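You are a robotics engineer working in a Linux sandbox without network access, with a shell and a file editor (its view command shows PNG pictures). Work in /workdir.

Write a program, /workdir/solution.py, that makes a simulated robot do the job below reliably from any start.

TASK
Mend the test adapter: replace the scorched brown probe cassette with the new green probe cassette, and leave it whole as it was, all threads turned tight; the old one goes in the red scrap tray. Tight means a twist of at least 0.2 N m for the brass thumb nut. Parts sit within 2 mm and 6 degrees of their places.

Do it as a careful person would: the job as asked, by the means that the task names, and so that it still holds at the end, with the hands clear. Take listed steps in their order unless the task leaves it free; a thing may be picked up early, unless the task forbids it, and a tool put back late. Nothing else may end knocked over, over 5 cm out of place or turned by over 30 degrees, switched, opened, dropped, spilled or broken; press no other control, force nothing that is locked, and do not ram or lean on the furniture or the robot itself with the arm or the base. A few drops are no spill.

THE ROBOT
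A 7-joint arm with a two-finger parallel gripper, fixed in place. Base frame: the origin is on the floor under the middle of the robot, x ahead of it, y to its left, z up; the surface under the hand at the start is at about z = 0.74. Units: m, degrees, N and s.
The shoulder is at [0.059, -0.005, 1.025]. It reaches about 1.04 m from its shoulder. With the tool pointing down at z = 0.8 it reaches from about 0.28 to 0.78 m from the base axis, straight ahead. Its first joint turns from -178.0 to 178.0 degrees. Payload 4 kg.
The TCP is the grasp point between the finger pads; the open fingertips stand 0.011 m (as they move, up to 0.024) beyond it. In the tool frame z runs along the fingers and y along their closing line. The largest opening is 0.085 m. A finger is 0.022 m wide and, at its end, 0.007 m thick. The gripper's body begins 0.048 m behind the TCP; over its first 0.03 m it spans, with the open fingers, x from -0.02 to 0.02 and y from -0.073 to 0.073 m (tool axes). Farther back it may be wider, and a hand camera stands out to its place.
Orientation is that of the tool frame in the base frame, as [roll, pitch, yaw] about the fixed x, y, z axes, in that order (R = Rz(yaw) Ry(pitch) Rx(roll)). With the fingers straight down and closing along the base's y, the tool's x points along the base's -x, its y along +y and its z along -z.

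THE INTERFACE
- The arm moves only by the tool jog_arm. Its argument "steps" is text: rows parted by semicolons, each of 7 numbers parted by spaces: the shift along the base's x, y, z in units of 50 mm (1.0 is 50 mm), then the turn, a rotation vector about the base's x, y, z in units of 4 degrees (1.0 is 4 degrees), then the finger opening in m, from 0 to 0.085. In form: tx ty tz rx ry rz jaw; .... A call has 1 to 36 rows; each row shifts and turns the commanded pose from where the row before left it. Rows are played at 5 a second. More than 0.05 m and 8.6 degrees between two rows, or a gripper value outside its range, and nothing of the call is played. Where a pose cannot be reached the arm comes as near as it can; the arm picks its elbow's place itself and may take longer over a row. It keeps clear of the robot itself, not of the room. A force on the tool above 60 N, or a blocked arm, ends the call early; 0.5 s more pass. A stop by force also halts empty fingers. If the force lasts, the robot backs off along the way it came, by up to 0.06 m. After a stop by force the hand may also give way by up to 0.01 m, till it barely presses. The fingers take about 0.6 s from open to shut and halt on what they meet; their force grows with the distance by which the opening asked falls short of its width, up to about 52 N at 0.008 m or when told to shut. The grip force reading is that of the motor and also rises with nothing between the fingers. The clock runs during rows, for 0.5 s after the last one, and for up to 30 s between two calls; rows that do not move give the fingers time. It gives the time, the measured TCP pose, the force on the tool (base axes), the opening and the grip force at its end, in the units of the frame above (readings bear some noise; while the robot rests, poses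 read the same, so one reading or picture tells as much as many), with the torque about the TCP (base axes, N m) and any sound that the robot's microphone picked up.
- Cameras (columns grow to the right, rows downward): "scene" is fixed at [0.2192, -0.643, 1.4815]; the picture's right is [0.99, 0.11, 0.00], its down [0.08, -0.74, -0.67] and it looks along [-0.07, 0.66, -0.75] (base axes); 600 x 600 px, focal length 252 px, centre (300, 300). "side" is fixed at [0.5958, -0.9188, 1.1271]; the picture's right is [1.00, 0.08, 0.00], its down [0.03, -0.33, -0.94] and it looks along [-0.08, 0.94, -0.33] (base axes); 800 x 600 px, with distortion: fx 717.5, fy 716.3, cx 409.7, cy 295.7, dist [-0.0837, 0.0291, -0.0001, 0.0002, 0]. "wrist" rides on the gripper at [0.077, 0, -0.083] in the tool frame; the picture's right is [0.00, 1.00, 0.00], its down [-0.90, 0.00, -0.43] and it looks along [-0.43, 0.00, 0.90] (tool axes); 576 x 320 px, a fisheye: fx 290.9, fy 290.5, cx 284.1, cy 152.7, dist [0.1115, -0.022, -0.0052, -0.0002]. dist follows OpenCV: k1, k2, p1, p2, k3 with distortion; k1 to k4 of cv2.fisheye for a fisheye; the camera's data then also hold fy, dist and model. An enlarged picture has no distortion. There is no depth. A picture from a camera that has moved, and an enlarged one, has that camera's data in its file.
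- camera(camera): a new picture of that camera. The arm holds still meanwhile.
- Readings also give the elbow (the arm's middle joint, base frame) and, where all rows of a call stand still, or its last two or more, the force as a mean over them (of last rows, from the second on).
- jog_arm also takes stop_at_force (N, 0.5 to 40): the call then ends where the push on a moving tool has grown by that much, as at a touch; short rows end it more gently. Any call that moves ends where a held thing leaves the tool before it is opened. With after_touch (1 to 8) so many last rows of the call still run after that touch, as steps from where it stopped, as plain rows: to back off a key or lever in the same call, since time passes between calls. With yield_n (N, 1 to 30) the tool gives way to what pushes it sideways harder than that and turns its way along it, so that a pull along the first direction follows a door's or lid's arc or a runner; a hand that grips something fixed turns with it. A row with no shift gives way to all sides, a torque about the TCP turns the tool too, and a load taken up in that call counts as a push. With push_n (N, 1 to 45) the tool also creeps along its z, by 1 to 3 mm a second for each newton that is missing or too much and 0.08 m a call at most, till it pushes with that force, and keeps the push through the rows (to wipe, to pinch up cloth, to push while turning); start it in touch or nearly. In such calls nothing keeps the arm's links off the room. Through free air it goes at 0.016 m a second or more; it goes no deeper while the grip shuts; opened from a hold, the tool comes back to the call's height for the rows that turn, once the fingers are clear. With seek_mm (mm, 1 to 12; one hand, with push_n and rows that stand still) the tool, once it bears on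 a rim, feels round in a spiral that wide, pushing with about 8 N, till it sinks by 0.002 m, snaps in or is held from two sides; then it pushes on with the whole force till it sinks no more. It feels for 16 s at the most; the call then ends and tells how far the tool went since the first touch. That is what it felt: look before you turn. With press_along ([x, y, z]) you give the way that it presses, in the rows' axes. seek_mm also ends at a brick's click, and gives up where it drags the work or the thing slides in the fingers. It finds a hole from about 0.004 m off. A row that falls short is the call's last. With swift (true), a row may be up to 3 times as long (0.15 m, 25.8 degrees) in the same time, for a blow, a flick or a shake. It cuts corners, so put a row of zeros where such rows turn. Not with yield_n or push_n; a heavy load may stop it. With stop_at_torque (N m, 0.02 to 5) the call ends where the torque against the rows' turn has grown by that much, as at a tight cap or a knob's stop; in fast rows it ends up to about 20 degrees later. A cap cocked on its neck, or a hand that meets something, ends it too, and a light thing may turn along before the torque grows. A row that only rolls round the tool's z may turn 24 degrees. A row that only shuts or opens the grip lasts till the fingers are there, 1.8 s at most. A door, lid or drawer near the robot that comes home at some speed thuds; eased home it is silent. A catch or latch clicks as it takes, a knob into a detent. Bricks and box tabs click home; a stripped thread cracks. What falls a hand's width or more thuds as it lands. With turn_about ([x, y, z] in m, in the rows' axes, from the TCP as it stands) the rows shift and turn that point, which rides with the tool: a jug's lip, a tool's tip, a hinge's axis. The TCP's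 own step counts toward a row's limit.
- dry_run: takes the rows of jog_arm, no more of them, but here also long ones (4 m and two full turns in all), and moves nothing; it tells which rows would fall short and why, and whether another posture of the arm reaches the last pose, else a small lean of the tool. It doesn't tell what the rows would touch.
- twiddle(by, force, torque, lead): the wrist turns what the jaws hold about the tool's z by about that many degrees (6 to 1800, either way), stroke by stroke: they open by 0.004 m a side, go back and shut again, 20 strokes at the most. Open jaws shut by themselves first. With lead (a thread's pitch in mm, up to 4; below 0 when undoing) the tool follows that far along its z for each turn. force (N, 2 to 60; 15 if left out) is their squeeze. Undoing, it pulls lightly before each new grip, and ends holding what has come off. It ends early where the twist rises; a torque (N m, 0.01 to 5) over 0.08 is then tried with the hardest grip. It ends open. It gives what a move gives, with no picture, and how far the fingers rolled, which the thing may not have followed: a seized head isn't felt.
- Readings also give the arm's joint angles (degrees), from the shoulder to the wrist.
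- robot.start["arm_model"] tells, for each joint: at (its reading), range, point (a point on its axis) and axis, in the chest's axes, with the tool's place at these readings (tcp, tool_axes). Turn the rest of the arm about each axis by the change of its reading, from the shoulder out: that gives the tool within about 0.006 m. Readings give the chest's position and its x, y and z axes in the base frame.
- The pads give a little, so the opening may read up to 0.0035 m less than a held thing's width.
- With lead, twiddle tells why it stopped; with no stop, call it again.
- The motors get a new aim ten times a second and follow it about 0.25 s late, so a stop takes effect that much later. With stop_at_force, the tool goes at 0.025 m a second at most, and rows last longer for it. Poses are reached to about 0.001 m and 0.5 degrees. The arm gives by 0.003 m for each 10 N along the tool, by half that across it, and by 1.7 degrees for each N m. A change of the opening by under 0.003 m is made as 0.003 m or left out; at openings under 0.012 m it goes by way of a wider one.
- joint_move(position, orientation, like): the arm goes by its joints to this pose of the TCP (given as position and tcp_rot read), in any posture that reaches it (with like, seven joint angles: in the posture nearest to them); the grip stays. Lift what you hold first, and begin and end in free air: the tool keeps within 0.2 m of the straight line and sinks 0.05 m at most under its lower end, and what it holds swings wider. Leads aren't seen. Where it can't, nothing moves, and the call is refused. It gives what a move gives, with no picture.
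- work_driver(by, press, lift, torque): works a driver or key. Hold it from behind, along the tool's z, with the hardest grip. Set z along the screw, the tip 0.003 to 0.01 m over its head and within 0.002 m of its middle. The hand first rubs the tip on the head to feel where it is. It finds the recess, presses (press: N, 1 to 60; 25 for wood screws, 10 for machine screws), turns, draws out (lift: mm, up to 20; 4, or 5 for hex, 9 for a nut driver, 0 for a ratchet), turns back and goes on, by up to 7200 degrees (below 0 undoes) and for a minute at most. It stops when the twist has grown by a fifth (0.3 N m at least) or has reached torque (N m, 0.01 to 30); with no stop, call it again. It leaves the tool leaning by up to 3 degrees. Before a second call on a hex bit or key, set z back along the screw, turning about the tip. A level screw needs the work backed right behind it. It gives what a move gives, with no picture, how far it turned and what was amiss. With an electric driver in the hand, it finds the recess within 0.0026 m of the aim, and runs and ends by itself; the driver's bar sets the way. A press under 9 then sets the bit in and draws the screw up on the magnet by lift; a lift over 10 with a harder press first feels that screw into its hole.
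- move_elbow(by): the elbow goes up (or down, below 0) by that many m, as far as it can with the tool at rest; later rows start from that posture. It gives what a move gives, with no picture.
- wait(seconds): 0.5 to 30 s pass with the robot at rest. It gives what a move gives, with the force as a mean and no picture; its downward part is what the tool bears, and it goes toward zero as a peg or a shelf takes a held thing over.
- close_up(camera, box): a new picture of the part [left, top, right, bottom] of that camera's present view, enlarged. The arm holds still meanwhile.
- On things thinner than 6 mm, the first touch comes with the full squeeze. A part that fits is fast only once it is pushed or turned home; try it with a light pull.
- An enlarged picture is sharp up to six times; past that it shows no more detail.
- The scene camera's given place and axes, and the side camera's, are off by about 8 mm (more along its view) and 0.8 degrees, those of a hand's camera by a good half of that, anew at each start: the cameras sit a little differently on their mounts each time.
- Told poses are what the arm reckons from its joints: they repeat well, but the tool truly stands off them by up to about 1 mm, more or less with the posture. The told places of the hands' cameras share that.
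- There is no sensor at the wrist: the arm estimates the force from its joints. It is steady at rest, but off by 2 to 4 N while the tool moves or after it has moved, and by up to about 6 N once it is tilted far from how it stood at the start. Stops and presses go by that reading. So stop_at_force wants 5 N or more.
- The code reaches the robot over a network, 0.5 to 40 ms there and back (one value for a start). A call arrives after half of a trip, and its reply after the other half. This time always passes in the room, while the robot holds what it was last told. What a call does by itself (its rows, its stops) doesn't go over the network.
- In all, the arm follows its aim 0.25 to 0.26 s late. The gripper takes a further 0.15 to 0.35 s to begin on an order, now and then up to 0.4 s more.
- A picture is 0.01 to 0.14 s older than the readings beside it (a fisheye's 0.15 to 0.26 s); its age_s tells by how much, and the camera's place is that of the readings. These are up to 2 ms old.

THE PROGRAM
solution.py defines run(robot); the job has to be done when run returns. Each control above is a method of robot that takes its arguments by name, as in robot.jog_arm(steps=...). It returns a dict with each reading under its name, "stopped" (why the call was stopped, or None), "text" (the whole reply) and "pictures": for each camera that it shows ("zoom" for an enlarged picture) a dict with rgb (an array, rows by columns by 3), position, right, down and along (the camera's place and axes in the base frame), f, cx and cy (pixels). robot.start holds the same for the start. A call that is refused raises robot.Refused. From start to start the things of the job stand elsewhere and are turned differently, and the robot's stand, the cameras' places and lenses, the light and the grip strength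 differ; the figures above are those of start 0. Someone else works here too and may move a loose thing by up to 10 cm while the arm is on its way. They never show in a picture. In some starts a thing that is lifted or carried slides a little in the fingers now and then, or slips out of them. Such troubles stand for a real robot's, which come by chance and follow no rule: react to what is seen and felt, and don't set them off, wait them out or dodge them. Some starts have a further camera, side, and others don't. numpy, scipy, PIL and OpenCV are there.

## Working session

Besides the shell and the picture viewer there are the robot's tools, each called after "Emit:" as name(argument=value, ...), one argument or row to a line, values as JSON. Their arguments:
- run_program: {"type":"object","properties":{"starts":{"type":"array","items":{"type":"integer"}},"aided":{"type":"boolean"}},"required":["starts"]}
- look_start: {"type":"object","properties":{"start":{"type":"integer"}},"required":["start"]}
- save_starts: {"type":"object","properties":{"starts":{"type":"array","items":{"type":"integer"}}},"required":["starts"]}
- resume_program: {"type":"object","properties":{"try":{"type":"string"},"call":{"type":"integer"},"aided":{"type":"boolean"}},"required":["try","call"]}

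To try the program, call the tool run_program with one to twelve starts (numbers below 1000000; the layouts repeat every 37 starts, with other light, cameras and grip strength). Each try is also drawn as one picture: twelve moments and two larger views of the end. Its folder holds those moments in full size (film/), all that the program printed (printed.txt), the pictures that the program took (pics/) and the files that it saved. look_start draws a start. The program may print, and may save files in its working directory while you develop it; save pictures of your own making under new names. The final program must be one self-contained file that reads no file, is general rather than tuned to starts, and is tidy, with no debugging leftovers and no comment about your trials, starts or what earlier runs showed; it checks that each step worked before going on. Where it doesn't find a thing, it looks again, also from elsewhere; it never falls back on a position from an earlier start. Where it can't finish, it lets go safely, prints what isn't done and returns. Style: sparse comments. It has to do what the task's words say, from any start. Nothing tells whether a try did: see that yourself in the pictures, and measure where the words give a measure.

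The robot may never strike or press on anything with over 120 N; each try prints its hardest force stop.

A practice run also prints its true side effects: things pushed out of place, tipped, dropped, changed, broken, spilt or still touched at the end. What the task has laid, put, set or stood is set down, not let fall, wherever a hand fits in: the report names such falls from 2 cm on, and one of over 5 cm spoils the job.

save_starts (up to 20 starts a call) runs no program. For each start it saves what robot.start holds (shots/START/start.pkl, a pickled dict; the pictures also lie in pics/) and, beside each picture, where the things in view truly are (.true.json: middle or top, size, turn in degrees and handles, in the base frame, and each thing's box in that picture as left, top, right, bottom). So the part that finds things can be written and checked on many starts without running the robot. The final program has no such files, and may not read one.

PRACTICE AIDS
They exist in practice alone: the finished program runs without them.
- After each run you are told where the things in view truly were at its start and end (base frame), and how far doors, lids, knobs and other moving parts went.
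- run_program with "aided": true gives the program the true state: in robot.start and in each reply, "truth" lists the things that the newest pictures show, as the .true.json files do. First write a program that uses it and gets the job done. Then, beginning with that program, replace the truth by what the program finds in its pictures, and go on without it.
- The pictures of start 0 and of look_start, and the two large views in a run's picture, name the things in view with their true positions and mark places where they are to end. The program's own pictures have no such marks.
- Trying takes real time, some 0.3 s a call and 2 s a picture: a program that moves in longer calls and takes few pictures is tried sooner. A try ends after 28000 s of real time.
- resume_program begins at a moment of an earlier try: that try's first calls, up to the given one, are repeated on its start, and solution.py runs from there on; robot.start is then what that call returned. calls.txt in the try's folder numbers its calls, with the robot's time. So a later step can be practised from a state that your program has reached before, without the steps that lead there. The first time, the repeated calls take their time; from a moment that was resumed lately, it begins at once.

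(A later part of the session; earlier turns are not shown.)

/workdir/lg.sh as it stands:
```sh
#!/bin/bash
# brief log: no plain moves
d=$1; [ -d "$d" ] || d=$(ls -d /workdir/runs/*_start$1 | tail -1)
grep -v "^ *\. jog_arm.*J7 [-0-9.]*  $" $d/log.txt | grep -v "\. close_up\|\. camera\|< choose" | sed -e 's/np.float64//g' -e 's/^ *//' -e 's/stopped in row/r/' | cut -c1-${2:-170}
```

View /workdir/tmp/a.png

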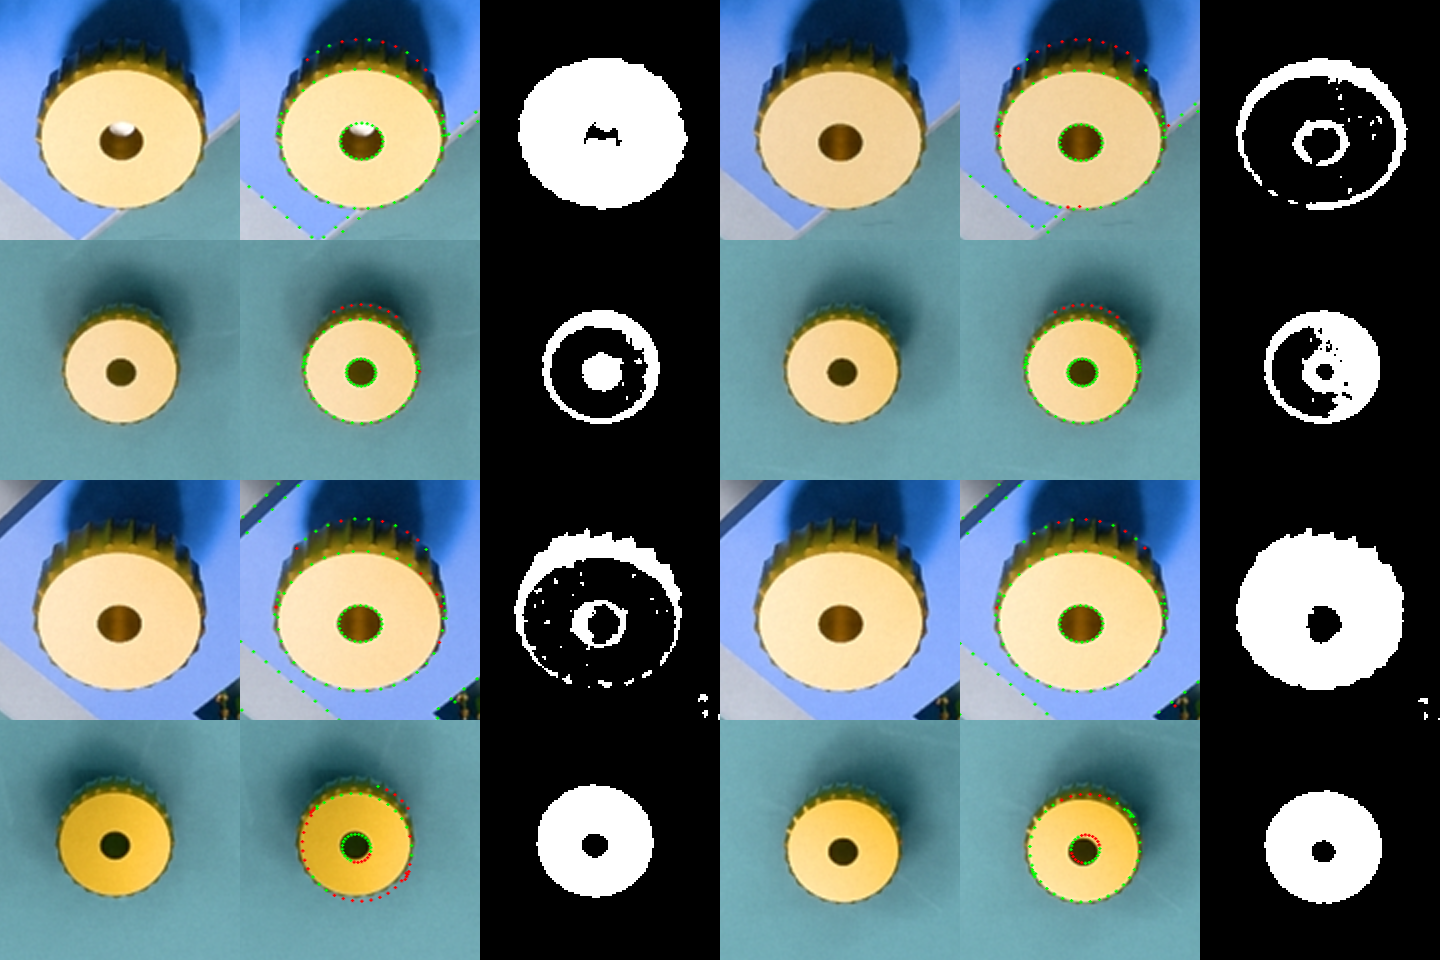

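```bash
cd /workdir && python3 ld.py 014_start1 3 0.8 13 62 64 48 38 40; ./lg.sh 1 175 | grep -v "TOUCH\|< feel\|> lower\|sightings" | sed -n '/> put_on nut2/,$p' | head -60
```

```text
> put_on nut2
> take nut2
> approach nut2
fit [v88] brass n 3 score 0.77 <0.4780 -0.1381 0.7394 y171.8 t12.0> d [0.1, -0.1, -0.1] (0.1s)
> shut_on nut2
fit [v89] brass n 3 score 0.47 <0.4780 -0.1379 0.7395 y171.8 t11.4> d [-0.0, 0.2, 0.1] (0.1s)
TRUTH nut [([0.673, 0.029, 0.812], 102.0, 0), ([0.48, -0.139, 0.748], 47.0, 2)]
> lift nut2 <0.4780 -0.1379 0.7395 y171.8 t11.4>
TRUTH nut [([0.673, 0.029, 0.812], 102.0, 0), ([0.48, -0.139, 0.776], 47.0, 1)]
TRUTH nut [([0.673, 0.029, 0.812], 102.0, 0), ([0.48, -0.139, 0.845], 47.0, 1)]
fit [v90] brass n 105 score 0.83 <0.4825 -0.1381 0.8367 y163.8 t3.3> d [4.9, 0.2, 0.4] (1.7s)
< lift = True (4.4s)
> seat nut2
TRUTH nut [([0.673, 0.029, 0.812], 102.0, 0), ([0.578, -0.062, 0.844], 71.0, 3)]
TRUTH nut [([0.673, 0.029, 0.812], 102.0, 0), ([0.579, -0.062, 0.844], 71.0, 3)]
fit [v91] brass n 105 score 0.91 <0.5810 -0.0616 0.8360 y178.9 t0.3> d [0.8, -0.3, 0.7] (0.1s)
fit [v91] grey n 3 score 0.84 <0.6284 -0.0173 0.7400 y43.9 t0.0> d [1.0, -1.4, -0.0] (0.1s)
TRUTH nut [([0.673, 0.029, 0.812], 102.0, 0), ([0.579, -0.063, 0.828], 71.0, 3)]
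fit [v92] brass n 105 score 0.95 <0.5813 -0.0622 0.8201 y178.9 t0.7> d [0.1, 0.3, 0.3] (0.0s)
fit [v92] grey n 3 score 0.87 <0.6283 -0.0170 0.7400 y43.9 t0.0> d [-0.1, 0.3, -0.0] (0.0s)
TRUTH nut [([0.673, 0.029, 0.812], 102.0, 0), ([0.579, -0.064, 0.827], 71.0, 3)]
TRUTH nut [([0.673, 0.029, 0.812], 102.0, 0), ([0.579, -0.064, 0.818], 71.0, 0)]
< lower = 0.0002465 (1.9s)
> release nut2 <0.5808 -0.0628 0.8100 y43.9 t0.0> adapter
fit [v93] grey n 3 score 0.80 <0.6284 -0.0170 0.7400 y43.9 t0.0> d [0.0, 0.0, -0.0] (0.1s)
fit [v93] brass n 6 score 0.96 <0.5808 -0.0627 0.8105 y43.9 t0.0> d [-0.0, 0.0, 0.5] (0.0s)
> tighten nut2
> approach nut2
fit [v94] grey n 3 score 0.93 <0.6284 -0.0173 0.7400 y43.9 t0.0> d [0.0, -0.3, -0.0] (0.1s)
fit [v94] brass n 6 score 0.90 <0.5809 -0.0629 0.8106 y43.9 t0.0> d [-0.0, 0.1, 0.1] (0.0s)
. twiddle 1800 15 0.36 1 t 1278.2 [0.5794, -0.0641, 0.8365] [180.0, 0.7, 149.9] F [0.0, -1.5, 1.5] w 0.0364 J7 -169.1  {'fingers rolled': 930.0, 'strokes': 6}
TRUTH nut [([0.673, 0.029, 0.812], 102.0, 0), ([0.579, -0.064, 0.816], -138.0, 0)]
> approach nut2
fit [v95] grey n 3 score 0.92 <0.6285 -0.0171 0.7400 y43.9 t0.0> d [0.0, 0.2, -0.0] (0.1s)
fit [v95] brass n 6 score 0.87 <0.5809 -0.0628 0.8081 y43.9 t0.0> d [-0.0, 0.1, -1.3] (0.0s)
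. twiddle 1800 15 0.36 1 t 1357.4 [0.5796, -0.0642, 0.8332] [179.6, 0.5, 150.0] F [0.3, -1.3, 1.4] w 0.0372 J7 -168.5  {'fingers rolled': 930.0, 'strokes': 6}
TRUTH nut [([0.673, 0.029, 0.812], 102.0, 0), ([0.579, -0.064, 0.813], 14.0, 0)]
> approach nut2
fit [v96] grey n 3 score 0.90 <0.6287 -0.0173 0.7400 y43.9 t0.0> d [0.2, -0.2, -0.0] (0.0s)
fit [v96] brass n 6 score 0.81 <0.5811 -0.0629 0.8054 y43.9 t0.0> d [-0.0, 0.1, -0.7] (0.0s)
. twiddle 1800 15 0.36 1 t 1403.8 [0.5797, -0.064, 0.8308] [179.9, -0.1, -95.6] F [2.6, -1.4, 2.2] w 0.036 J7 -71.6 the twist at the wrist rose to the torque asked for {'finge
TRUTH frame [([0.627, -0.018, 0.799], -135.0, 0)]
TRUTH nut [([0.673, 0.029, 0.812], 102.0, 0), ([0.579, -0.064, 0.812], 39.0, 0)]
> approach nut2
fit [v97] grey n 3 score 0.85 <0.6282 -0.0176 0.7400 y44.0 t0.0> d [-0.5, -0.4, -0.0] (0.1s)
fit [v97] brass n 6 score 0.33 <0.5807 -0.0633 0.8043 y44.0 t0.0> d [-0.0, 0.1, 0.3] (0.1s)
! approach Trouble('the thumb nut is not where it should be')
! tighten Trouble('the thumb nut is not where it should be')
> free_hand
. wait 0.5 t 1413.3 [0.5808, -0.0628, 0.8598] [180.0, 0.3, -0.2] F [0.8, -0.5, 0.9] w 0.0467 J7 7.3  
> search nut2
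> recognise nut2 <0.5807 -0.0634 0.8100 y0.0 t0.0>
fit [v100 v101] brass n 38 score 0.65 <0.5796 -0.0635 0.8031 y-15.6 t2.7> d [-1.0, -0.1, -6.9] (1.7s)
< recognise = True (4.5s)
> tighten nut2
> approach nut2
fit [v102] grey n 3 score 0.89 <0.6285 -0.0176 0.7400 y43.9 t0.0> d [0.3, 0.1, -0.0] (0.0s)
fit [v102] brass n 6 score 0.90 <0.5806 -0.0632 0.8040 y-16.1 t0.0> d [-0.0, 0.1, 0.9] (0.0s)
. twiddle 1800 15 0.36 1 t 1457.2 [0.5808, -0.0644, 0.8306] [179.9, 0.0, -8.0] F [0.4, -3.7, 1.8] w 0.0369 J7 1.5 the twist at the wrist rose to the torque asked for {'fingers
TRUTH nut [([0.673, 0.029, 0.812], 102.0, 0), ([0.579, -0.064, 0.812], 37.0, 0)]
```

View /workdir/tmp/a.png

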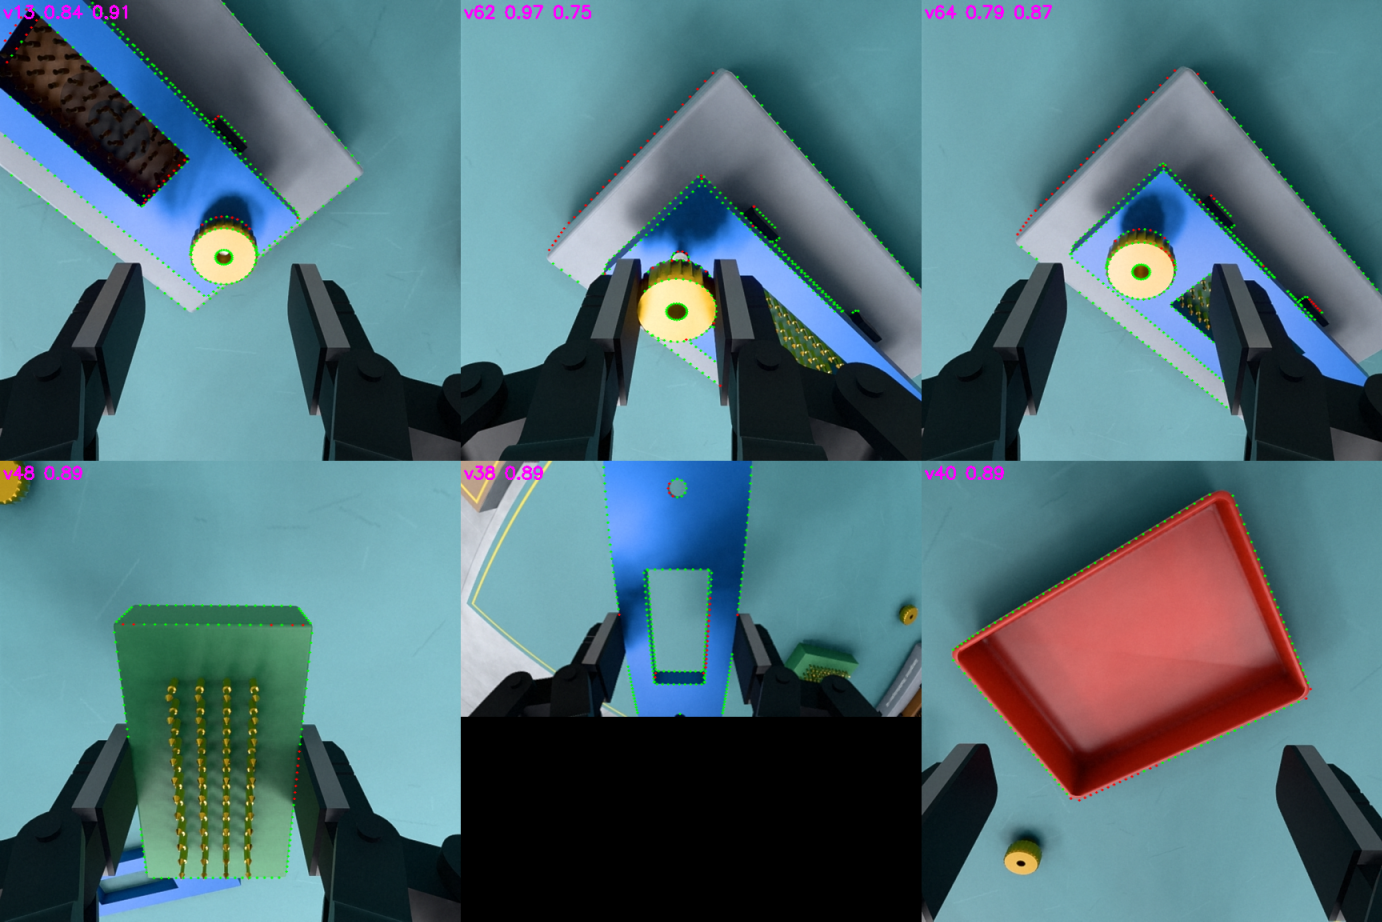

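```bash
cd /workdir && ./lg.sh 23 175 | grep -v "twiddle\|TOUCH\|< feel\|> lower\|TRUTH" | sed -n '/take_off frame/,$p' | head -90
```

```text
> take_off frame
> take frame
> approach frame
fit [v19] grey n 3 score 0.89 <0.5633 0.3320 0.7400 y170.0 t0.0> d [0.1, -0.1, 0.0] (0.1s)
fit [v19] blue n 1 score 0.86 <0.5633 0.3320 0.7941 y170.0 t0.0> d [0.0, -0.0, 0.1] (0.0s)
> shut_on frame
fit [v20] blue n 1 score 0.93 <0.5634 0.3318 0.7942 y170.0 t0.1> d [0.1, -0.2, 0.1] (0.1s)
> lift frame <0.5634 0.3318 0.7942 y170.0 t0.1>
. jog_arm 12 8 t 575.9 [0.563, 0.3317, 0.8438] [-180.0, 0.0, -10.3] F [0.1, 0.7, -0.1] w 0.0432 J7 -38.3 r 12: the held thing left the tool 
! lift Trouble('r 12: the held thing left the tool; the commanded pose is now the measured one')
! take Trouble('r 12: the held thing left the tool; the commanded pose is now the measured one')
! take_off Trouble('r 12: the held thing left the tool; the commanded pose is now the measured one')
> free_hand
. wait 0.5 t 576.9 [0.5631, 0.3318, 0.8438] [-180.0, 0.0, -10.3] F [0.0, 0.8, -0.4] w 0.0 J7 -38.3  
> search frame
< sightings frame [v21 v22] [0.5633, 0.3318, 0.76] 0.25 = [<0.5633 0.3318 0.8000 y168.0 t0.0>] (1.1s)
> recognise frame <0.5633 0.3318 0.8000 y168.0 t0.0>
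< sightings frame [v23 v24] [0.5633, 0.3318, 0.805] 0.132 arr = [<0.5633 0.3318 0.8000 y168.0 t0.0>] (0.6s)
< sightings frame [v23 v24] [0.5633, 0.3318, 0.805] 0.132 [0.74] = [] (0.2s)
fit [v23 v24] blue n 9 score 0.91 <0.5629 0.3318 0.7945 y170.1 t0.4> d [-0.4, 0.1, -5.5] (0.2s)
< recognise = True (3.8s)
> take_off frame
> take frame
> approach frame
fit [v25] grey n 3 score 0.91 <0.5625 0.3318 0.7400 y170.0 t0.0> d [-0.7, -0.2, 0.0] (0.1s)
fit [v25] blue n 1 score 0.77 <0.5622 0.3318 0.7939 y170.1 t0.0> d [0.2, 0.2, -0.6] (0.0s)
> shut_on frame
fit [v26] blue n 1 score 0.72 <0.5624 0.3320 0.7940 y170.1 t0.1> d [0.2, 0.2, 0.1] (0.0s)
> lift frame <0.5624 0.3320 0.7940 y170.1 t0.1>
fit [v27] blue n 105 score 0.95 <0.5627 0.3330 0.8369 y169.9 t0.1> d [0.6, 1.3, 0.1] (0.1s)
< lift = True (2.3s)
> park frame
< free_spot frame = [0.35, 0.52, 0.74] (0.2s)
fit [v28] blue n 105 score 0.95 <0.3512 0.5206 0.8375 y-120.1 t0.1> d [1.3, -0.0, 0.1] (0.0s)
< lower = -0.0003495 (1.3s)
> release frame <0.3500 0.5200 0.7400 y-120.0 t0.0> table
fit [v29] blue n 3 score 0.91 <0.3519 0.5202 0.7400 y-120.1 t0.0> d [1.9, 0.2, -0.0] (0.0s)
> scrap
fit [v30] red n 3 score 0.16 <0.7688 0.1910 0.7400 y45.7 t0.0> d [-8.9, 11.6, -0.0] (0.1s)
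> search tray
< sightings tray [v31 v32] [0.7777, 0.1794, 0.76] 0.25 = [<0.7507 0.2064 0.7400 y132.0 t0.0>] (0.3s)
> recognise tray <0.7507 0.2064 0.7400 y132.0 t0.0>
< sightings tray [v33 v34] [0.7507, 0.2064, 0.755] 0.125 arr = [<0.7777 0.1854 0.7400 y48.0 t0.0>] (0.2s)
< sightings tray [v33 v34] [0.7507, 0.2064, 0.755] 0.125 [0.74] = [<0.7777 0.1854 0.7400 y48.0 t0.0>] (0.2s)
fit [v33 v34] red n 2 score 0.14 <0.7663 0.1909 0.7430 y47.0 t1.2> d [-11.4, 5.5, 3.0] (0.2s)
< recognise = False (3.3s)
< sightings tray [v35 v36 v37] [0.4327, 0.4044, 0.74] 0.5 = [<0.7747 0.1764 0.7400 y48.0 t0.0>] (0.7s)
> recognise tray <0.7747 0.1764 0.7400 y48.0 t0.0>
< sightings tray [v38 v39] [0.7747, 0.1764, 0.755] 0.125 arr = [<0.7777 0.1884 0.7400 y42.0 t0.0>] (0.2s)
< sightings tray [v38 v39] [0.7747, 0.1764, 0.755] 0.125 [0.74] = [<0.7777 0.1884 0.7400 y42.0 t0.0>] (0.2s)
fit [v38 v39] red n 2 score 0.46 <0.7820 0.2031 0.7411 y44.6 t0.7> d [4.3, 14.7, 1.1] (0.2s)
< recognise = True (4.3s)
> take old
> approach old
fit [v40] grey n 3 score 0.97 <0.5632 0.3323 0.7400 y170.0 t0.0> d [0.7, 0.5, 0.0] (0.0s)
fit [v40] brown n 1 score 0.98 <0.5632 0.3323 0.7741 y170.0 t0.0> d [-0.0, -0.0, 0.1] (0.0s)
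> shut_on old
fit [v41] brown n 1 score 0.97 <0.5633 0.3321 0.7740 y170.0 t0.1> d [0.1, -0.2, -0.1] (0.0s)
> lift old <0.5633 0.3321 0.7740 y170.0 t0.1>
fit [v42] brown n 105 score 0.95 <0.5637 0.3337 0.8355 y170.0 t0.1> d [0.2, 1.1, -0.0] (0.0s)
< lift = True (2.2s)
fit [v43] brown n 105 score 0.90 <0.7732 0.1930 0.8385 y-135.2 t4.5> d [0.8, 0.3, 0.1] (0.1s)
fit [v43] red n 3 score -0.01 <0.7805 0.2020 0.7400 y44.6 t0.0> d [-1.5, -1.0, -0.0] (0.1s)
! scrap Trouble('the scrap tray is not where it should be')
> free_hand
. wait 0.5 t 716.1 [0.7711, 0.1914, 0.8667] [178.1, -4.0, 44.9] F [-0.5, 0.9, -1.9] w 0.048 J7 30.3  
> park old
< free_spot old = [0.66, 0.04, 0.74] (0.2s)
fit [v44] brown n 105 score 0.99 <0.6603 0.0400 0.8349 y-179.9 t0.2> d [-0.6, 0.4, 0.1] (0.0s)
< lower = -8.339e-05 (1.1s)
> release old <0.6600 0.0400 0.7400 y180.0 t0.0> table
fit [v45] brown n 3 score 0.99 <0.6618 0.0401 0.7400 y-179.9 t0.0> d [1.8, 0.1, -0.0] (0.0s)
> search tray
< sightings tray [v46 v47] [0.782, 0.203, 0.76] 0.25 = [<0.7550 0.2030 0.7400 y132.0 t0.0>] (0.3s)
> recognise tray <0.7550 0.2030 0.7400 y132.0 t0.0>
< sightings tray [v48 v49] [0.755, 0.203, 0.755] 0.125 arr = [<0.7760 0.1850 0.7400 y48.0 t0.0>] (0.2s)
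< sightings tray [v48 v49] [0.755, 0.203, 0.755] 0.125 [0.74] = [<0.7760 0.1850 0.7400 y48.0 t0.0>] (0.2s)
fit [v48 v49] red n 2 score 0.19 <0.7714 0.1947 0.7437 y44.7 t3.8> d [-4.6, 9.8, 3.7] (0.2s)
< recognise = False (3.7s)
< sightings tray [v50 v51 v52] [0.4327, 0.4044, 0.74] 0.5 = [<0.7837 0.1854 0.7400 y48.0 t0.0>] (0.6s)
> recognise tray <0.7837 0.1854 0.7400 y48.0 t0.0>
< sightings tray [v53 v54] [0.7837, 0.1854, 0.755] 0.125 arr = [<0.7687 0.1794 0.7400 y42.0 t0.0>] (0.2s)
< sightings tray [v53 v54] [0.7837, 0.1854, 0.755] 0.125 [0.74] = [<0.7687 0.1794 0.7400 y42.0 t0.0>] (0.1s)
fit [v53 v54] red n 2 score 0.18 <0.7607 0.1788 0.7636 y44.6 t9.3> d [-8.1, -0.7, 23.6] (0.1s)
< recognise = False (3.8s)
< sightings tray [v55 v56 v57 v58] [0.4327, 0.4044, 0.74] 0.7 = [<0.7777 0.1884 0.7400 y48.0 t0.0>] (1.0s)
> recognise tray <0.7777 0.1884 0.7400 y48.0 t0.0>
< sightings tray [v59 v60] [0.7777, 0.1884, 0.755] 0.125 arr = [<0.7687 0.1794 0.7400 y42.0 t0.0>] (0.2s)
< sightings tray [v59 v60] [0.7777, 0.1884, 0.755] 0.125 [0.74] = [<0.7687 0.1794 0.7400 y42.0 t0.0>] (0.2s)
fit [v59 v60] red n 2 score 0.26 <0.7558 0.1850 0.7519 y44.7 t17.7> d [-13.0, 5.6, 11.9] (0.2s)
```

```bash
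cd /workdir && for d in runs/*; do n=$(grep -c "left the tool" $d/calls.txt 2>/dev/null); echo "$d calls=$(wc -l < $d/calls.txt) slips=$n printed=$(grep -c 'left the tool' $d/printed.txt)"; done; head -5 runs/014_start1/calls.txt | cut -c1-200; for r in 013_start0 014_start1 014_start23 014_start32; do echo == $r; grep -B12 -A3 "left the tool $" runs/$r/log.txt | grep "jog_arm\|TRUTH frame\|TRUTH nut" | cut -c1-200; done
```

```text
runs/003_start2 calls=12 slips=0 printed=0
runs/004_start0 calls=30 slips=0 printed=0
runs/005_start0 calls=71 slips=0 printed=0
runs/006_start1 calls=21 slips=0 printed=0
runs/006_start14 calls=21 slips=0 printed=0
runs/007_start0 calls=155 slips=0 printed=0
runs/007_start32 calls=167 slips=0 printed=0
runs/008_start0 calls=298 slips=0 printed=0
runs/008_start1 calls=308 slips=0 printed=0
runs/009_start1 calls=320 slips=0 printed=0
runs/010_start0 calls=117 slips=0 printed=0
runs/011_start0 calls=193 slips=0 printed=0
runs/012_start0 calls=218 slips=0 printed=0
runs/013_start0 calls=396 slips=0 printed=2
runs/014_start1 calls=503 slips=0 printed=1
runs/014_start23 calls=921 slips=0 printed=1
runs/014_start32 calls=877 slips=0 printed=1
1 7.4 s joint_move
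2 9.3 s jog_arm
3 9.3 s camera
4 11.9 s jog_arm
5 11.9 s camera
== 013_start0
        . jog_arm 29 t 218.3 [0.4874, -0.0199, 0.8594] [-179.9, 0.1, 0.1] F [-1.7, 1.3, 1.0] w 0.0468 J7 -2.5  
        . jog_arm 3 t 219.5 [0.4884, -0.0198, 0.8593] [-179.9, 0.1, 0.1] F [-2.8, 0.7, 0.6] w 0.0468 J7 -2.5  
        . jog_arm 3 t 220.8 [0.4884, -0.0198, 0.8594] [-179.9, 0.1, 0.1] F [-2.6, 0.7, 0.4] w 0.0468 J7 -2.5  
        . jog_arm 8 8 t 222.9 [0.4879, -0.0192, 0.8356] [-179.9, 0.1, 0.1] F [-2.0, 0.5, 1.1] w 0.0468 J7 -3.0  
          TRUTH nut [([0.487, -0.019, 0.824], -164.0, 0), ([0.533, -0.144, 0.812], -70.0, 0)]
      . jog_arm 3 t 266.4 [0.4872, -0.0193, 0.8428] [179.7, 0.4, -150.4] F [-2.8, -0.1, -0.2] w 0.0241 J7 168.3  
        . jog_arm 12 8 t 268.3 [0.4873, -0.0191, 0.8646] [179.7, 0.4, -150.4] F [-3.0, 1.4, -0.3] w 0.0 J7 167.8 stopped in row 8: the held thing left the tool 
            TRUTH nut [([0.487, -0.02, 0.818], -167.0, 0), ([0.533, -0.144, 0.812], -70.0, 0)]
      . jog_arm 3 t 585.1 [0.5114, -0.0814, 0.8591] [179.8, 0.0, -69.8] F [-2.2, -1.1, 1.0] w 0.0763 J7 -49.6  
      . jog_arm 3 t 586.5 [0.5105, -0.0815, 0.8591] [179.8, 0.0, -69.8] F [-1.0, 0.4, -0.4] w 0.0763 J7 -49.6  
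      . jog_arm 13 8 t 589.6 [0.511, -0.0812, 0.8158] [179.8, 0.0, -69.8] F [-3.6, -1.0, 1.3] w 0.0763 J7 -48.3  
      . jog_arm 3 t 590.7 [0.51, -0.0815, 0.8159] [179.8, 0.0, -69.8] F [-1.1, -1.8, 1.7] w 0.0763 J7 -48.2  
      . jog_arm 3 t 592.5 [0.51, -0.0815, 0.816] [179.8, 0.0, -69.8] F [-1.3, -2.0, 2.0] w 0.054 J7 -48.2  
      . jog_arm 12 8 t 594.1 [0.5104, -0.0814, 0.8317] [179.9, -0.1, -69.8] F [-1.6, -0.9, -1.1] w 0.0097 J7 -48.7 stopped in row 6: the held thing left the tool 
== 014_start1
      . jog_arm 3 t 605.2 [0.626, -0.0161, 0.859] [-179.8, 0.3, 44.0] F [0.4, -0.1, 1.9] w 0.0765 J7 39.4  
      . jog_arm 13 8 t 608.3 [0.6259, -0.0161, 0.8147] [-179.8, 0.4, 44.0] F [0.4, -2.4, 2.4] w 0.0765 J7 38.9  
      . jog_arm 3 t 609.4 [0.6261, -0.0158, 0.8162] [179.8, 0.0, 44.0] F [1.7, -2.1, 0.7] w 0.0765 J7 38.8  
      . jog_arm 3 t 610.6 [0.6262, -0.0172, 0.8159] [179.9, 0.0, 44.0] F [1.3, -2.3, 0.6] w 0.0765 J7 38.9  
      . jog_arm 3 t 612.9 [0.6263, -0.0173, 0.8161] [179.8, 0.0, 44.0] F [0.3, -1.5, 3.1] w 0.054 J7 38.9  
      . jog_arm 12 8 t 615.8 [0.6262, -0.0173, 0.8444] [179.8, 0.0, 44.0] F [0.7, -0.9, -0.5] w 0.054 J7 39.2  
          TRUTH frame [([0.626, -0.017, 0.828], -135.0, 0)]
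      . jog_arm 6 12 t 617.1 [0.6266, -0.0172, 0.86] [179.8, 0.0, 44.0] F [1.3, -0.5, 1.6] w 0.0304 J7 39.4 stopped in row 5: the held thing left the tool 
          TRUTH frame [([0.626, -0.018, 0.799], -135.0, 0)]
== 014_start23
      . jog_arm 3 t 567.2 [0.5636, 0.3316, 0.8595] [-179.9, 0.0, -10.3] F [0.4, 1.6, -0.4] w 0.0764 J7 -38.3  
      . jog_arm 13 8 t 570.3 [0.5632, 0.3317, 0.8173] [-179.9, 0.0, -10.3] F [0.2, -0.1, 2.2] w 0.0764 J7 -37.9  
      . jog_arm 3 t 571.5 [0.5633, 0.3315, 0.8163] [-179.9, 0.0, -10.3] F [0.0, 0.0, 1.7] w 0.0764 J7 -37.9  
      . jog_arm 3 t 573.1 [0.5631, 0.3311, 0.8164] [179.9, 0.0, -10.3] F [0.0, -1.1, 1.3] w 0.054 J7 -38.0  
          TRUTH frame [([0.563, 0.331, 0.799], -10.0, 1)]
      . jog_arm 12 8 t 575.9 [0.563, 0.3317, 0.8438] [-180.0, 0.0, -10.3] F [0.1, 0.7, -0.1] w 0.0432 J7 -38.3 stopped in row 12: the held thing left the tool 
          TRUTH frame [([0.562, 0.331, 0.799], -10.0, 0)]
== 014_start32
      . jog_arm 12 8 t 588.3 [0.5275, 0.4582, 0.844] [180.0, 0.1, -4.1] F [1.0, 0.4, -2.0] w 0.054 J7 -40.9  
          TRUTH frame [([0.529, 0.458, 0.827], -4.0, 1)]
      . jog_arm 6 12 t 590.0 [0.5272, 0.4587, 0.8591] [180.0, 0.1, -4.1] F [1.2, 1.0, -2.0] w 0.054 J7 -41.2  
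          TRUTH frame [([0.529, 0.459, 0.842], -4.0, 1)]
    . jog_arm 10 t 592.0 [0.4285, 0.3619, 0.8588] [-179.9, -0.1, -4.2] F [1.3, -1.7, -0.4] w 0.0 J7 -36.8 stopped in row 5: the held thing left the tool 
        TRUTH frame [([0.466, 0.339, 0.745], 0.0, 180)]
        TRUTH nut [([0.329, 0.46, 0.748], -162.0, 0), ([0.493, 0.263, 0.753], -26.0, 90)]
```

```bash
cd /workdir && ls runs/008_start0 runs/008_start1 | head -30; for r in 007_start0 007_start32 008_start0 008_start1 009_start1 010_start0 011_start0 012_start0; do echo == $r; cat runs/$r/*.txt | grep -n "left the tool" | cut -c1-220; done; cut -c1-200 runs/008_start1/printed.txt | head -40
```

```text
runs/008_start0:
calls.txt
film
film.png
log.txt
pics
printed.txt
shots.pkl
solution.py

runs/008_start1:
calls.txt
film
film.png
log.txt
pics
printed.txt
shots.pkl
solution.py
== 007_start0
289:go [ 0.6381 -0.1921  0.865 ] -> 536.1 [0.6384, -0.1915, 0.8653] [179.7, 0.1, -18.6] [-1.7, -1.3, -0.1] [0.11, -0.26, -0.21] 0.0 41.5 stopped in row 4: the held thing left the tool; the commanded pose is now the measu
== 007_start32
315:go [0.3699 0.466  0.865 ] -> 578.4 [0.3702, 0.4668, 0.8027] [-179.9, -0.2, 56.1] [1.3, -0.2, -0.3] [-0.07, 0.22, -0.09] 0.0 36.8 stopped in row 1: the held thing left the tool; the commanded pose is now the measured 
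== 008_start0
361:go [ 0.4869 -0.0198  0.8687] -> 482.0 [0.4868, -0.0196, 0.8666] [179.9, -0.1, -152.6] [-2.5, -0.2, 1.5] [-0.01, -0.45, -0.16] 0.0 39.7 stopped in row 4: the held thing left the tool; the commanded pose is now the mea
516:go [ 0.5338 -0.1543  0.8179] -> 867.4 [0.5329, -0.1538, 0.8105] [-177.6, -1.0, -33.2] [-2.8, -0.7, 0.0] [-0.06, -0.48, -0.15] 0.0 37.5 stopped in row 3: the held thing left the tool; the commanded pose is now the mea
== 008_start1
== 009_start1
== 010_start0
== 011_start0
== 012_start0
```

```bash
cd /workdir && for r in 007_start0 007_start32 008_start0 008_start1 009_start1; do echo == $r; grep -n "" runs/$r/log.txt | grep -v "^[0-9]*:go\|^[0-9]*: *jog" | cut -c1-140 | grep -i -v twiddle | head -70 | tail -55; done 2>/dev/null | head -150; sed -n 283,290p runs/007_start0/log.txt | cut -c1-200;  sed -n 308,316p runs/007_start32/log.txt | cut -c1-200
```

```text
== 007_start0
15:      TRUTH brass thumb nut [([0.488, -0.02, 0.812], -70.0, 0), ([0.533, -0.144, 0.815], 132.0, 0)]
17:      TRUTH brass thumb nut [([0.488, -0.02, 0.812], -70.0, 0), ([0.533, -0.144, 0.817], 135.0, 0)]
19:      TRUTH brass thumb nut [([0.488, -0.02, 0.812], -70.0, 0), ([0.532, -0.144, 0.823], -34.0, 0)]
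21:      TRUTH brass thumb nut [([0.488, -0.02, 0.812], -70.0, 0), ([0.532, -0.144, 0.848], -34.0, 0)]
23:      TRUTH brass thumb nut [([0.488, -0.02, 0.812], -70.0, 0), ([0.585, -0.168, 0.845], -139.0, 1)]
25:      TRUTH brass thumb nut [([0.488, -0.02, 0.812], -70.0, 0), ([0.638, -0.191, 0.842], 116.0, 1)]
27:      TRUTH brass thumb nut [([0.488, -0.02, 0.812], -70.0, 0), ([0.638, -0.192, 0.762], 116.0, 1)]
29:      TRUTH brass thumb nut [([0.488, -0.02, 0.812], -70.0, 0), ([0.638, -0.192, 0.748], 116.0, 1)]
31:      TRUTH brass thumb nut [([0.488, -0.02, 0.812], -70.0, 0), ([0.638, -0.192, 0.748], 116.0, 0)]
38:      TRUTH brass thumb nut [([0.488, -0.02, 0.815], 136.0, 0), ([0.638, -0.192, 0.748], 116.0, 0)]
40:      TRUTH brass thumb nut [([0.487, -0.02, 0.817], 133.0, 0), ([0.638, -0.192, 0.748], 116.0, 0)]
42:      TRUTH brass thumb nut [([0.487, -0.019, 0.824], -37.0, 0), ([0.638, -0.192, 0.748], 116.0, 0)]
44:      TRUTH brass thumb nut [([0.487, -0.02, 0.848], -37.0, 0), ([0.638, -0.192, 0.748], 116.0, 0)]
46:      TRUTH brass thumb nut [([0.461, -0.128, 0.849], -163.0, 0), ([0.638, -0.192, 0.748], 116.0, 0)]
48:      TRUTH brass thumb nut [([0.432, -0.236, 0.849], 73.0, 0), ([0.638, -0.192, 0.748], 116.0, 0)]
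50:      TRUTH brass thumb nut [([0.432, -0.235, 0.769], 73.0, 0), ([0.638, -0.192, 0.748], 116.0, 0)]
52:      TRUTH brass thumb nut [([0.432, -0.235, 0.768], 73.0, 0), ([0.638, -0.192, 0.748], 116.0, 0)]
53:      TRUTH brass thumb nut [([0.432, -0.235, 0.748], 73.0, 0), ([0.638, -0.192, 0.748], 116.0, 0)]
55:      TRUTH brass thumb nut [([0.432, -0.236, 0.748], 73.0, 0), ([0.638, -0.192, 0.748], 116.0, 0)]
62:      TRUTH blue clamping frame [([0.51, -0.082, 0.799], -70.0, 1)]
64:      TRUTH blue clamping frame [([0.51, -0.082, 0.839], -70.0, 1)]
66:      TRUTH blue clamping frame [([0.632, 0.097, 0.843], 9.0, 1)]
68:      TRUTH blue clamping frame [([0.632, 0.098, 0.763], 9.0, 1)]
70:      TRUTH blue clamping frame [([0.632, 0.098, 0.745], 9.0, 1)]
72:      TRUTH blue clamping frame [([0.632, 0.098, 0.745], 9.0, 0)]
79:      TRUTH scorched brown probe cassette [([0.51, -0.082, 0.79], -70.0, 0)]
81:      TRUTH scorched brown probe cassette [([0.509, -0.082, 0.85], -70.0, 0)]
83:      TRUTH scorched brown probe cassette [([0.575, -0.34, 0.848], -90.0, 0)]
85:      TRUTH scorched brown probe cassette [([0.575, -0.339, 0.779], -90.0, 0)]
87:      TRUTH scorched brown probe cassette [([0.575, -0.34, 0.759], -90.0, 0)]
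96:      TRUTH green probe cassette [([0.44, 0.126, 0.776], 58.0, 0)]
98:      TRUTH green probe cassette [([0.44, 0.126, 0.849], 58.0, 0)]
100:      TRUTH green probe cassette [([0.512, -0.082, 0.849], -70.0, 0)]
102:      TRUTH green probe cassette [([0.511, -0.082, 0.849], -70.0, 0)]
103:      TRUTH green probe cassette [([0.509, -0.081, 0.808], -70.0, 0)]
105:      TRUTH green probe cassette [([0.51, -0.082, 0.789], -70.0, 0)]
113:      TRUTH blue clamping frame [([0.633, 0.098, 0.765], 9.0, 0)]
115:      TRUTH blue clamping frame [([0.632, 0.098, 0.842], 9.0, 0)]
117:      TRUTH blue clamping frame [([0.51, -0.083, 0.842], -70.0, 0)]
119:      TRUTH blue clamping frame [([0.51, -0.083, 0.827], -70.0, 0)]
121:      TRUTH blue clamping frame [([0.51, -0.082, 0.799], -70.0, 0)]
129:      TRUTH brass thumb nut [([0.432, -0.236, 0.748], 73.0, 0), ([0.638, -0.192, 0.748], 116.0, 1)]
131:      TRUTH brass thumb nut [([0.432, -0.236, 0.748], 73.0, 0), ([0.639, -0.192, 0.769], 116.0, 1)]
133:      TRUTH brass thumb nut [([0.432, -0.236, 0.748], 73.0, 0), ([0.642, -0.182, 0.753], 147.0, 65)]
135:      TRUTH brass thumb nut [([0.432, -0.236, 0.748], 73.0, 0), ([0.642, -0.17, 0.748], 121.0, 0)]
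147:      TRUTH brass thumb nut [([0.432, -0.236, 0.768], 73.0, 0), ([0.642, -0.17, 0.748], 121.0, 0)]
149:      TRUTH brass thumb nut [([0.432, -0.235, 0.847], 73.0, 0), ([0.642, -0.17, 0.748], 121.0, 0)]
151:      TRUTH brass thumb nut [([0.487, -0.02, 0.846], 103.0, 0), ([0.642, -0.17, 0.748], 121.0, 0)]
153:      TRUTH brass thumb nut [([0.486, -0.02, 0.831], 103.0, 0), ([0.642, -0.17, 0.748], 121.0, 0)]
155:      TRUTH green probe cassette [([0.509, -0.082, 0.789], -70.0, 0)]
156:      TRUTH brass thumb nut [([0.487, -0.02, 0.818], 103.0, 0), ([0.642, -0.17, 0.748], 121.0, 0)]
158:      TRUTH brass thumb nut [([0.487, -0.02, 0.816], -108.0, 0), ([0.642, -0.17, 0.748], 121.0, 0)]
160:      TRUTH brass thumb nut [([0.487, -0.02, 0.813], 72.0, 0), ([0.642, -0.17, 0.748], 121.0, 0)]
162:      TRUTH blue clamping frame [([0.51, -0.082, 0.799], -69.0, 0)]
163:      TRUTH brass thumb nut [([0.487, -0.02, 0.812], 69.0, 0), ([0.642, -0.17, 0.748], 121.0, 0)]
== 007_start32
32:      TRUTH brass thumb nut [([0.472, 0.467, 0.812], -4.0, 0), ([0.603, 0.46, 0.848], 154.0, 2)]
34:      TRUTH brass thumb nut [([0.472, 0.467, 0.812], -4.0, 0), ([0.487, 0.463, 0.848], 82.0, 2)]
36:      TRUTH brass thumb nut [([0.472, 0.467, 0.812], -4.0, 0), ([0.37, 0.466, 0.847], 11.0, 1)]
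38:      TRUTH brass thumb nut [([0.472, 0.467, 0.812], -4.0, 0), ([0.369, 0.466, 0.766], 11.0, 1)]
40:      TRUTH brass thumb nut [([0.472, 0.467, 0.812], -4.0, 0), ([0.37, 0.466, 0.748], 11.0, 1)]
42:      TRUTH brass thumb nut [([0.472, 0.467, 0.812], -4.0, 0), ([0.37, 0.466, 0.748], 11.0, 0)]
49:      TRUTH grey test adapter [([0.538, 0.462, 0.778], -4.0, 0)]
50:      TRUTH brass thumb nut [([0.472, 0.467, 0.815], 178.0, 0), ([0.37, 0.466, 0.748], 11.0, 0)]
51:      TRUTH scorched brown probe cassette [([0.538, 0.463, 0.789], -4.0, 0)]
53:      TRUTH brass thumb nut [([0.472, 0.467, 0.817], 180.0, 0), ([0.37, 0.466, 0.748], 11.0, 0)]
55:      TRUTH brass thumb nut [([0.472, 0.467, 0.824], -179.0, 1), ([0.37, 0.466, 0.748], 11.0, 0)]
57:      TRUTH brass thumb nut [([0.472, 0.467, 0.849], -179.0, 1), ([0.37, 0.466, 0.748], 11.0, 0)]
59:      TRUTH brass thumb nut [([0.498, 0.381, 0.848], 84.0, 1), ([0.37, 0.466, 0.748], 11.0, 0)]
61:      TRUTH brass thumb nut [([0.523, 0.294, 0.846], -13.0, 1), ([0.37, 0.466, 0.748], 11.0, 0)]
63:      TRUTH brass thumb nut [([0.523, 0.295, 0.765], -13.0, 1), ([0.37, 0.466, 0.748], 11.0, 0)]
65:      TRUTH brass thumb nut [([0.523, 0.294, 0.748], -14.0, 1), ([0.37, 0.466, 0.748], 11.0, 0)]
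67:      TRUTH brass thumb nut [([0.523, 0.295, 0.748], -14.0, 0), ([0.37, 0.466, 0.748], 11.0, 0)]
75:      TRUTH blue clamping frame [([0.538, 0.463, 0.839], -4.0, 0)]
77:      TRUTH blue clamping frame [([0.382, 0.315, 0.843], 45.0, 0)]
79:      TRUTH blue clamping frame [([0.381, 0.315, 0.762], 45.0, 0)]
81:      TRUTH blue clamping frame [([0.382, 0.315, 0.745], 45.0, 0)]
90:      TRUTH scorched brown probe cassette [([0.538, 0.463, 0.85], -4.0, 0)]
92:      TRUTH scorched brown probe cassette [([0.682, 0.272, 0.848], -45.0, 0)]
94:      TRUTH scorched brown probe cassette [([0.682, 0.271, 0.778], -45.0, 0)]
96:      TRUTH scorched brown probe cassette [([0.683, 0.272, 0.759], -45.0, 0)]
98:      TRUTH scorched brown probe cassette [([0.683, 0.271, 0.759], -45.0, 0)]
105:      TRUTH green probe cassette [([0.396, 0.596, 0.756], -100.0, 0)]
107:      TRUTH green probe cassette [([0.396, 0.597, 0.776], -100.0, 0)]
109:      TRUTH green probe cassette [([0.396, 0.597, 0.775], -100.0, 0)]
110:      TRUTH green probe cassette [([0.396, 0.596, 0.849], -100.0, 0)]
112:      TRUTH green probe cassette [([0.538, 0.464, 0.848], 176.0, 0)]
114:      TRUTH green probe cassette [([0.539, 0.463, 0.808], 176.0, 0)]
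116:      TRUTH green probe cassette [([0.538, 0.463, 0.796], 176.0, 0)]
118:      TRUTH green probe cassette [([0.538, 0.463, 0.789], 176.0, 0)]
124:      TRUTH blue clamping frame [([0.382, 0.314, 0.745], 45.0, 0)]
126:      TRUTH blue clamping frame [([0.382, 0.314, 0.764], 45.0, 0)]
128:      TRUTH blue clamping frame [([0.382, 0.314, 0.842], 45.0, 0)]
130:      TRUTH blue clamping frame [([0.537, 0.463, 0.842], -4.0, 0)]
132:      TRUTH blue clamping frame [([0.537, 0.463, 0.828], -4.0, 0)]
134:      TRUTH blue clamping frame [([0.537, 0.463, 0.799], -4.0, 0)]
142:      TRUTH brass thumb nut [([0.523, 0.295, 0.748], -14.0, 0), ([0.37, 0.466, 0.749], 11.0, 1)]
144:      TRUTH brass thumb nut [([0.523, 0.295, 0.748], -14.0, 0), ([0.37, 0.466, 0.769], 11.0, 1)]
146:      TRUTH brass thumb nut [([0.523, 0.295, 0.748], -14.0, 0), ([0.37, 0.466, 0.768], 11.0, 1)]
147:      TRUTH brass thumb nut [([0.523, 0.295, 0.748], -14.0, 0), ([0.378, 0.461, 0.748], 12.0, 0)]
149:      TRUTH grey test adapter [([0.658, 0.453, 0.778], -7.0, 0)]
150:      TRUTH green probe cassette [([0.658, 0.454, 0.789], 173.0, 0)]
151:      TRUTH blue clamping frame [([0.659, 0.452, 0.81], -6.0, 9)]
159:      TRUTH brass thumb nut [([0.461, 0.306, 0.748], -13.0, 0), ([0.378, 0.461, 0.748], 12.0, 0)]
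161:      TRUTH brass thumb nut [([0.46, 0.306, 0.748], -13.0, 0), ([0.378, 0.461, 0.748], 12.0, 0)]
162:      TRUTH brass thumb nut [([0.457, 0.307, 0.748], -13.0, 0), ([0.378, 0.461, 0.748], 12.0, 0)]
165:      TRUTH brass thumb nut [([0.459, 0.305, 0.748], -13.0, 1), ([0.378, 0.461, 0.748], 12.0, 0)]
167:      TRUTH brass thumb nut [([0.459, 0.305, 0.769], -13.0, 1), ([0.378, 0.461, 0.748], 12.0, 0)]
169:      TRUTH brass thumb nut [([0.459, 0.304, 0.847], -13.0, 1), ([0.378, 0.461, 0.748], 12.0, 0)]
171:      TRUTH brass thumb nut [([0.592, 0.458, 0.847], -4.0, 1), ([0.378, 0.461, 0.748], 12.0, 0)]
173:      TRUTH brass thumb nut [([0.592, 0.458, 0.834], -4.0, 2), ([0.378, 0.461, 0.748], 12.0, 0)]
== 008_start0
39:      TRUTH brass thumb nut [([0.487, -0.02, 0.812], -70.0, 0), ([0.639, -0.191, 0.846], 115.0, 0)]
41:      TRUTH brass thumb nut [([0.487, -0.02, 0.812], -70.0, 0), ([0.64, -0.192, 0.765], 115.0, 0)]
43:      TRUTH brass thumb nut [([0.487, -0.02, 0.812], -70.0, 0), ([0.639, -0.192, 0.766], 115.0, 0)]
44:      TRUTH brass thumb nut [([0.487, -0.02, 0.812], -70.0, 0), ([0.639, -0.192, 0.748], 115.0, 0)]
55:      TRUTH brass thumb nut [([0.487, -0.02, 0.815], 139.0, 0), ([0.639, -0.192, 0.748], 115.0, 0)]
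57:      TRUTH brass thumb nut [([0.487, -0.02, 0.817], 133.0, 0), ([0.639, -0.192, 0.748], 115.0, 0)]
59:      TRUTH brass thumb nut [([0.487, -0.02, 0.824], -47.0, 0), ([0.639, -0.192, 0.748], 115.0, 0)]
61:      TRUTH brass thumb nut [([0.487, -0.02, 0.823], -47.0, 0), ([0.639, -0.192, 0.748], 115.0, 0)]
62:      TRUTH brass thumb nut [([0.487, -0.02, 0.818], -49.0, 0), ([0.639, -0.192, 0.748], 115.0, 0)]
75:      TRUTH blue clamping frame [([0.51, -0.083, 0.839], -70.0, 3)]
76:      TRUTH brass thumb nut [([0.488, -0.02, 0.848], -49.0, 3), ([0.639, -0.192, 0.748], 115.0, 0)]
78:      TRUTH blue clamping frame [([0.632, 0.097, 0.843], 9.0, 3)]
79:      TRUTH brass thumb nut [([0.567, 0.087, 0.852], 30.0, 3), ([0.639, -0.192, 0.748], 115.0, 0)]
81:      TRUTH blue clamping frame [([0.632, 0.097, 0.763], 10.0, 3)]
82:      TRUTH brass thumb nut [([0.567, 0.087, 0.772], 31.0, 3), ([0.639, -0.192, 0.748], 115.0, 0)]
84:      TRUTH blue clamping frame [([0.632, 0.097, 0.747], 10.0, 2)]
85:      TRUTH brass thumb nut [([0.567, 0.086, 0.759], 31.0, 2), ([0.639, -0.192, 0.748], 115.0, 0)]
87:      TRUTH blue clamping frame [([0.632, 0.097, 0.745], 10.0, 0)]
88:      TRUTH brass thumb nut [([0.568, 0.086, 0.758], 31.0, 0), ([0.639, -0.192, 0.748], 115.0, 0)]
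100:      TRUTH scorched brown probe cassette [([0.51, -0.083, 0.849], -70.0, 0)]
102:      TRUTH scorched brown probe cassette [([0.51, -0.082, 0.849], -70.0, 0)]
103:      TRUTH scorched brown probe cassette [([0.575, -0.34, 0.848], -90.0, 1)]
105:      TRUTH scorched brown probe cassette [([0.575, -0.339, 0.848], -90.0, 1)]
106:      TRUTH scorched brown probe cassette [([0.575, -0.34, 0.778], -90.0, 1)]
108:      TRUTH scorched brown probe cassette [([0.575, -0.34, 0.76], -89.0, 0)]
110:      TRUTH scorched brown probe cassette [([0.575, -0.34, 0.759], -89.0, 0)]
128:      TRUTH green probe cassette [([0.44, 0.126, 0.776], 58.0, 0)]
130:      TRUTH green probe cassette [([0.44, 0.126, 0.849], 58.0, 0)]
132:      TRUTH green probe cassette [([0.51, -0.081, 0.842], -70.0, 0)]
134:      TRUTH green probe cassette [([0.51, -0.081, 0.802], -69.0, 0)]
136:      TRUTH green probe cassette [([0.51, -0.081, 0.803], -69.0, 0)]
137:      TRUTH green probe cassette [([0.51, -0.082, 0.795], -70.0, 0)]
139:      TRUTH green probe cassette [([0.51, -0.082, 0.789], -70.0, 0)]
146:      TRUTH blue clamping frame [([0.633, 0.097, 0.765], 10.0, 0)]
147:      TRUTH brass thumb nut [([0.568, 0.086, 0.778], 31.0, 0), ([0.639, -0.192, 0.748], 115.0, 0)]
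149:      TRUTH blue clamping frame [([0.632, 0.097, 0.843], 10.0, 0)]
150:      TRUTH brass thumb nut [([0.568, 0.086, 0.856], 31.0, 0), ([0.639, -0.192, 0.748], 115.0, 0)]
```

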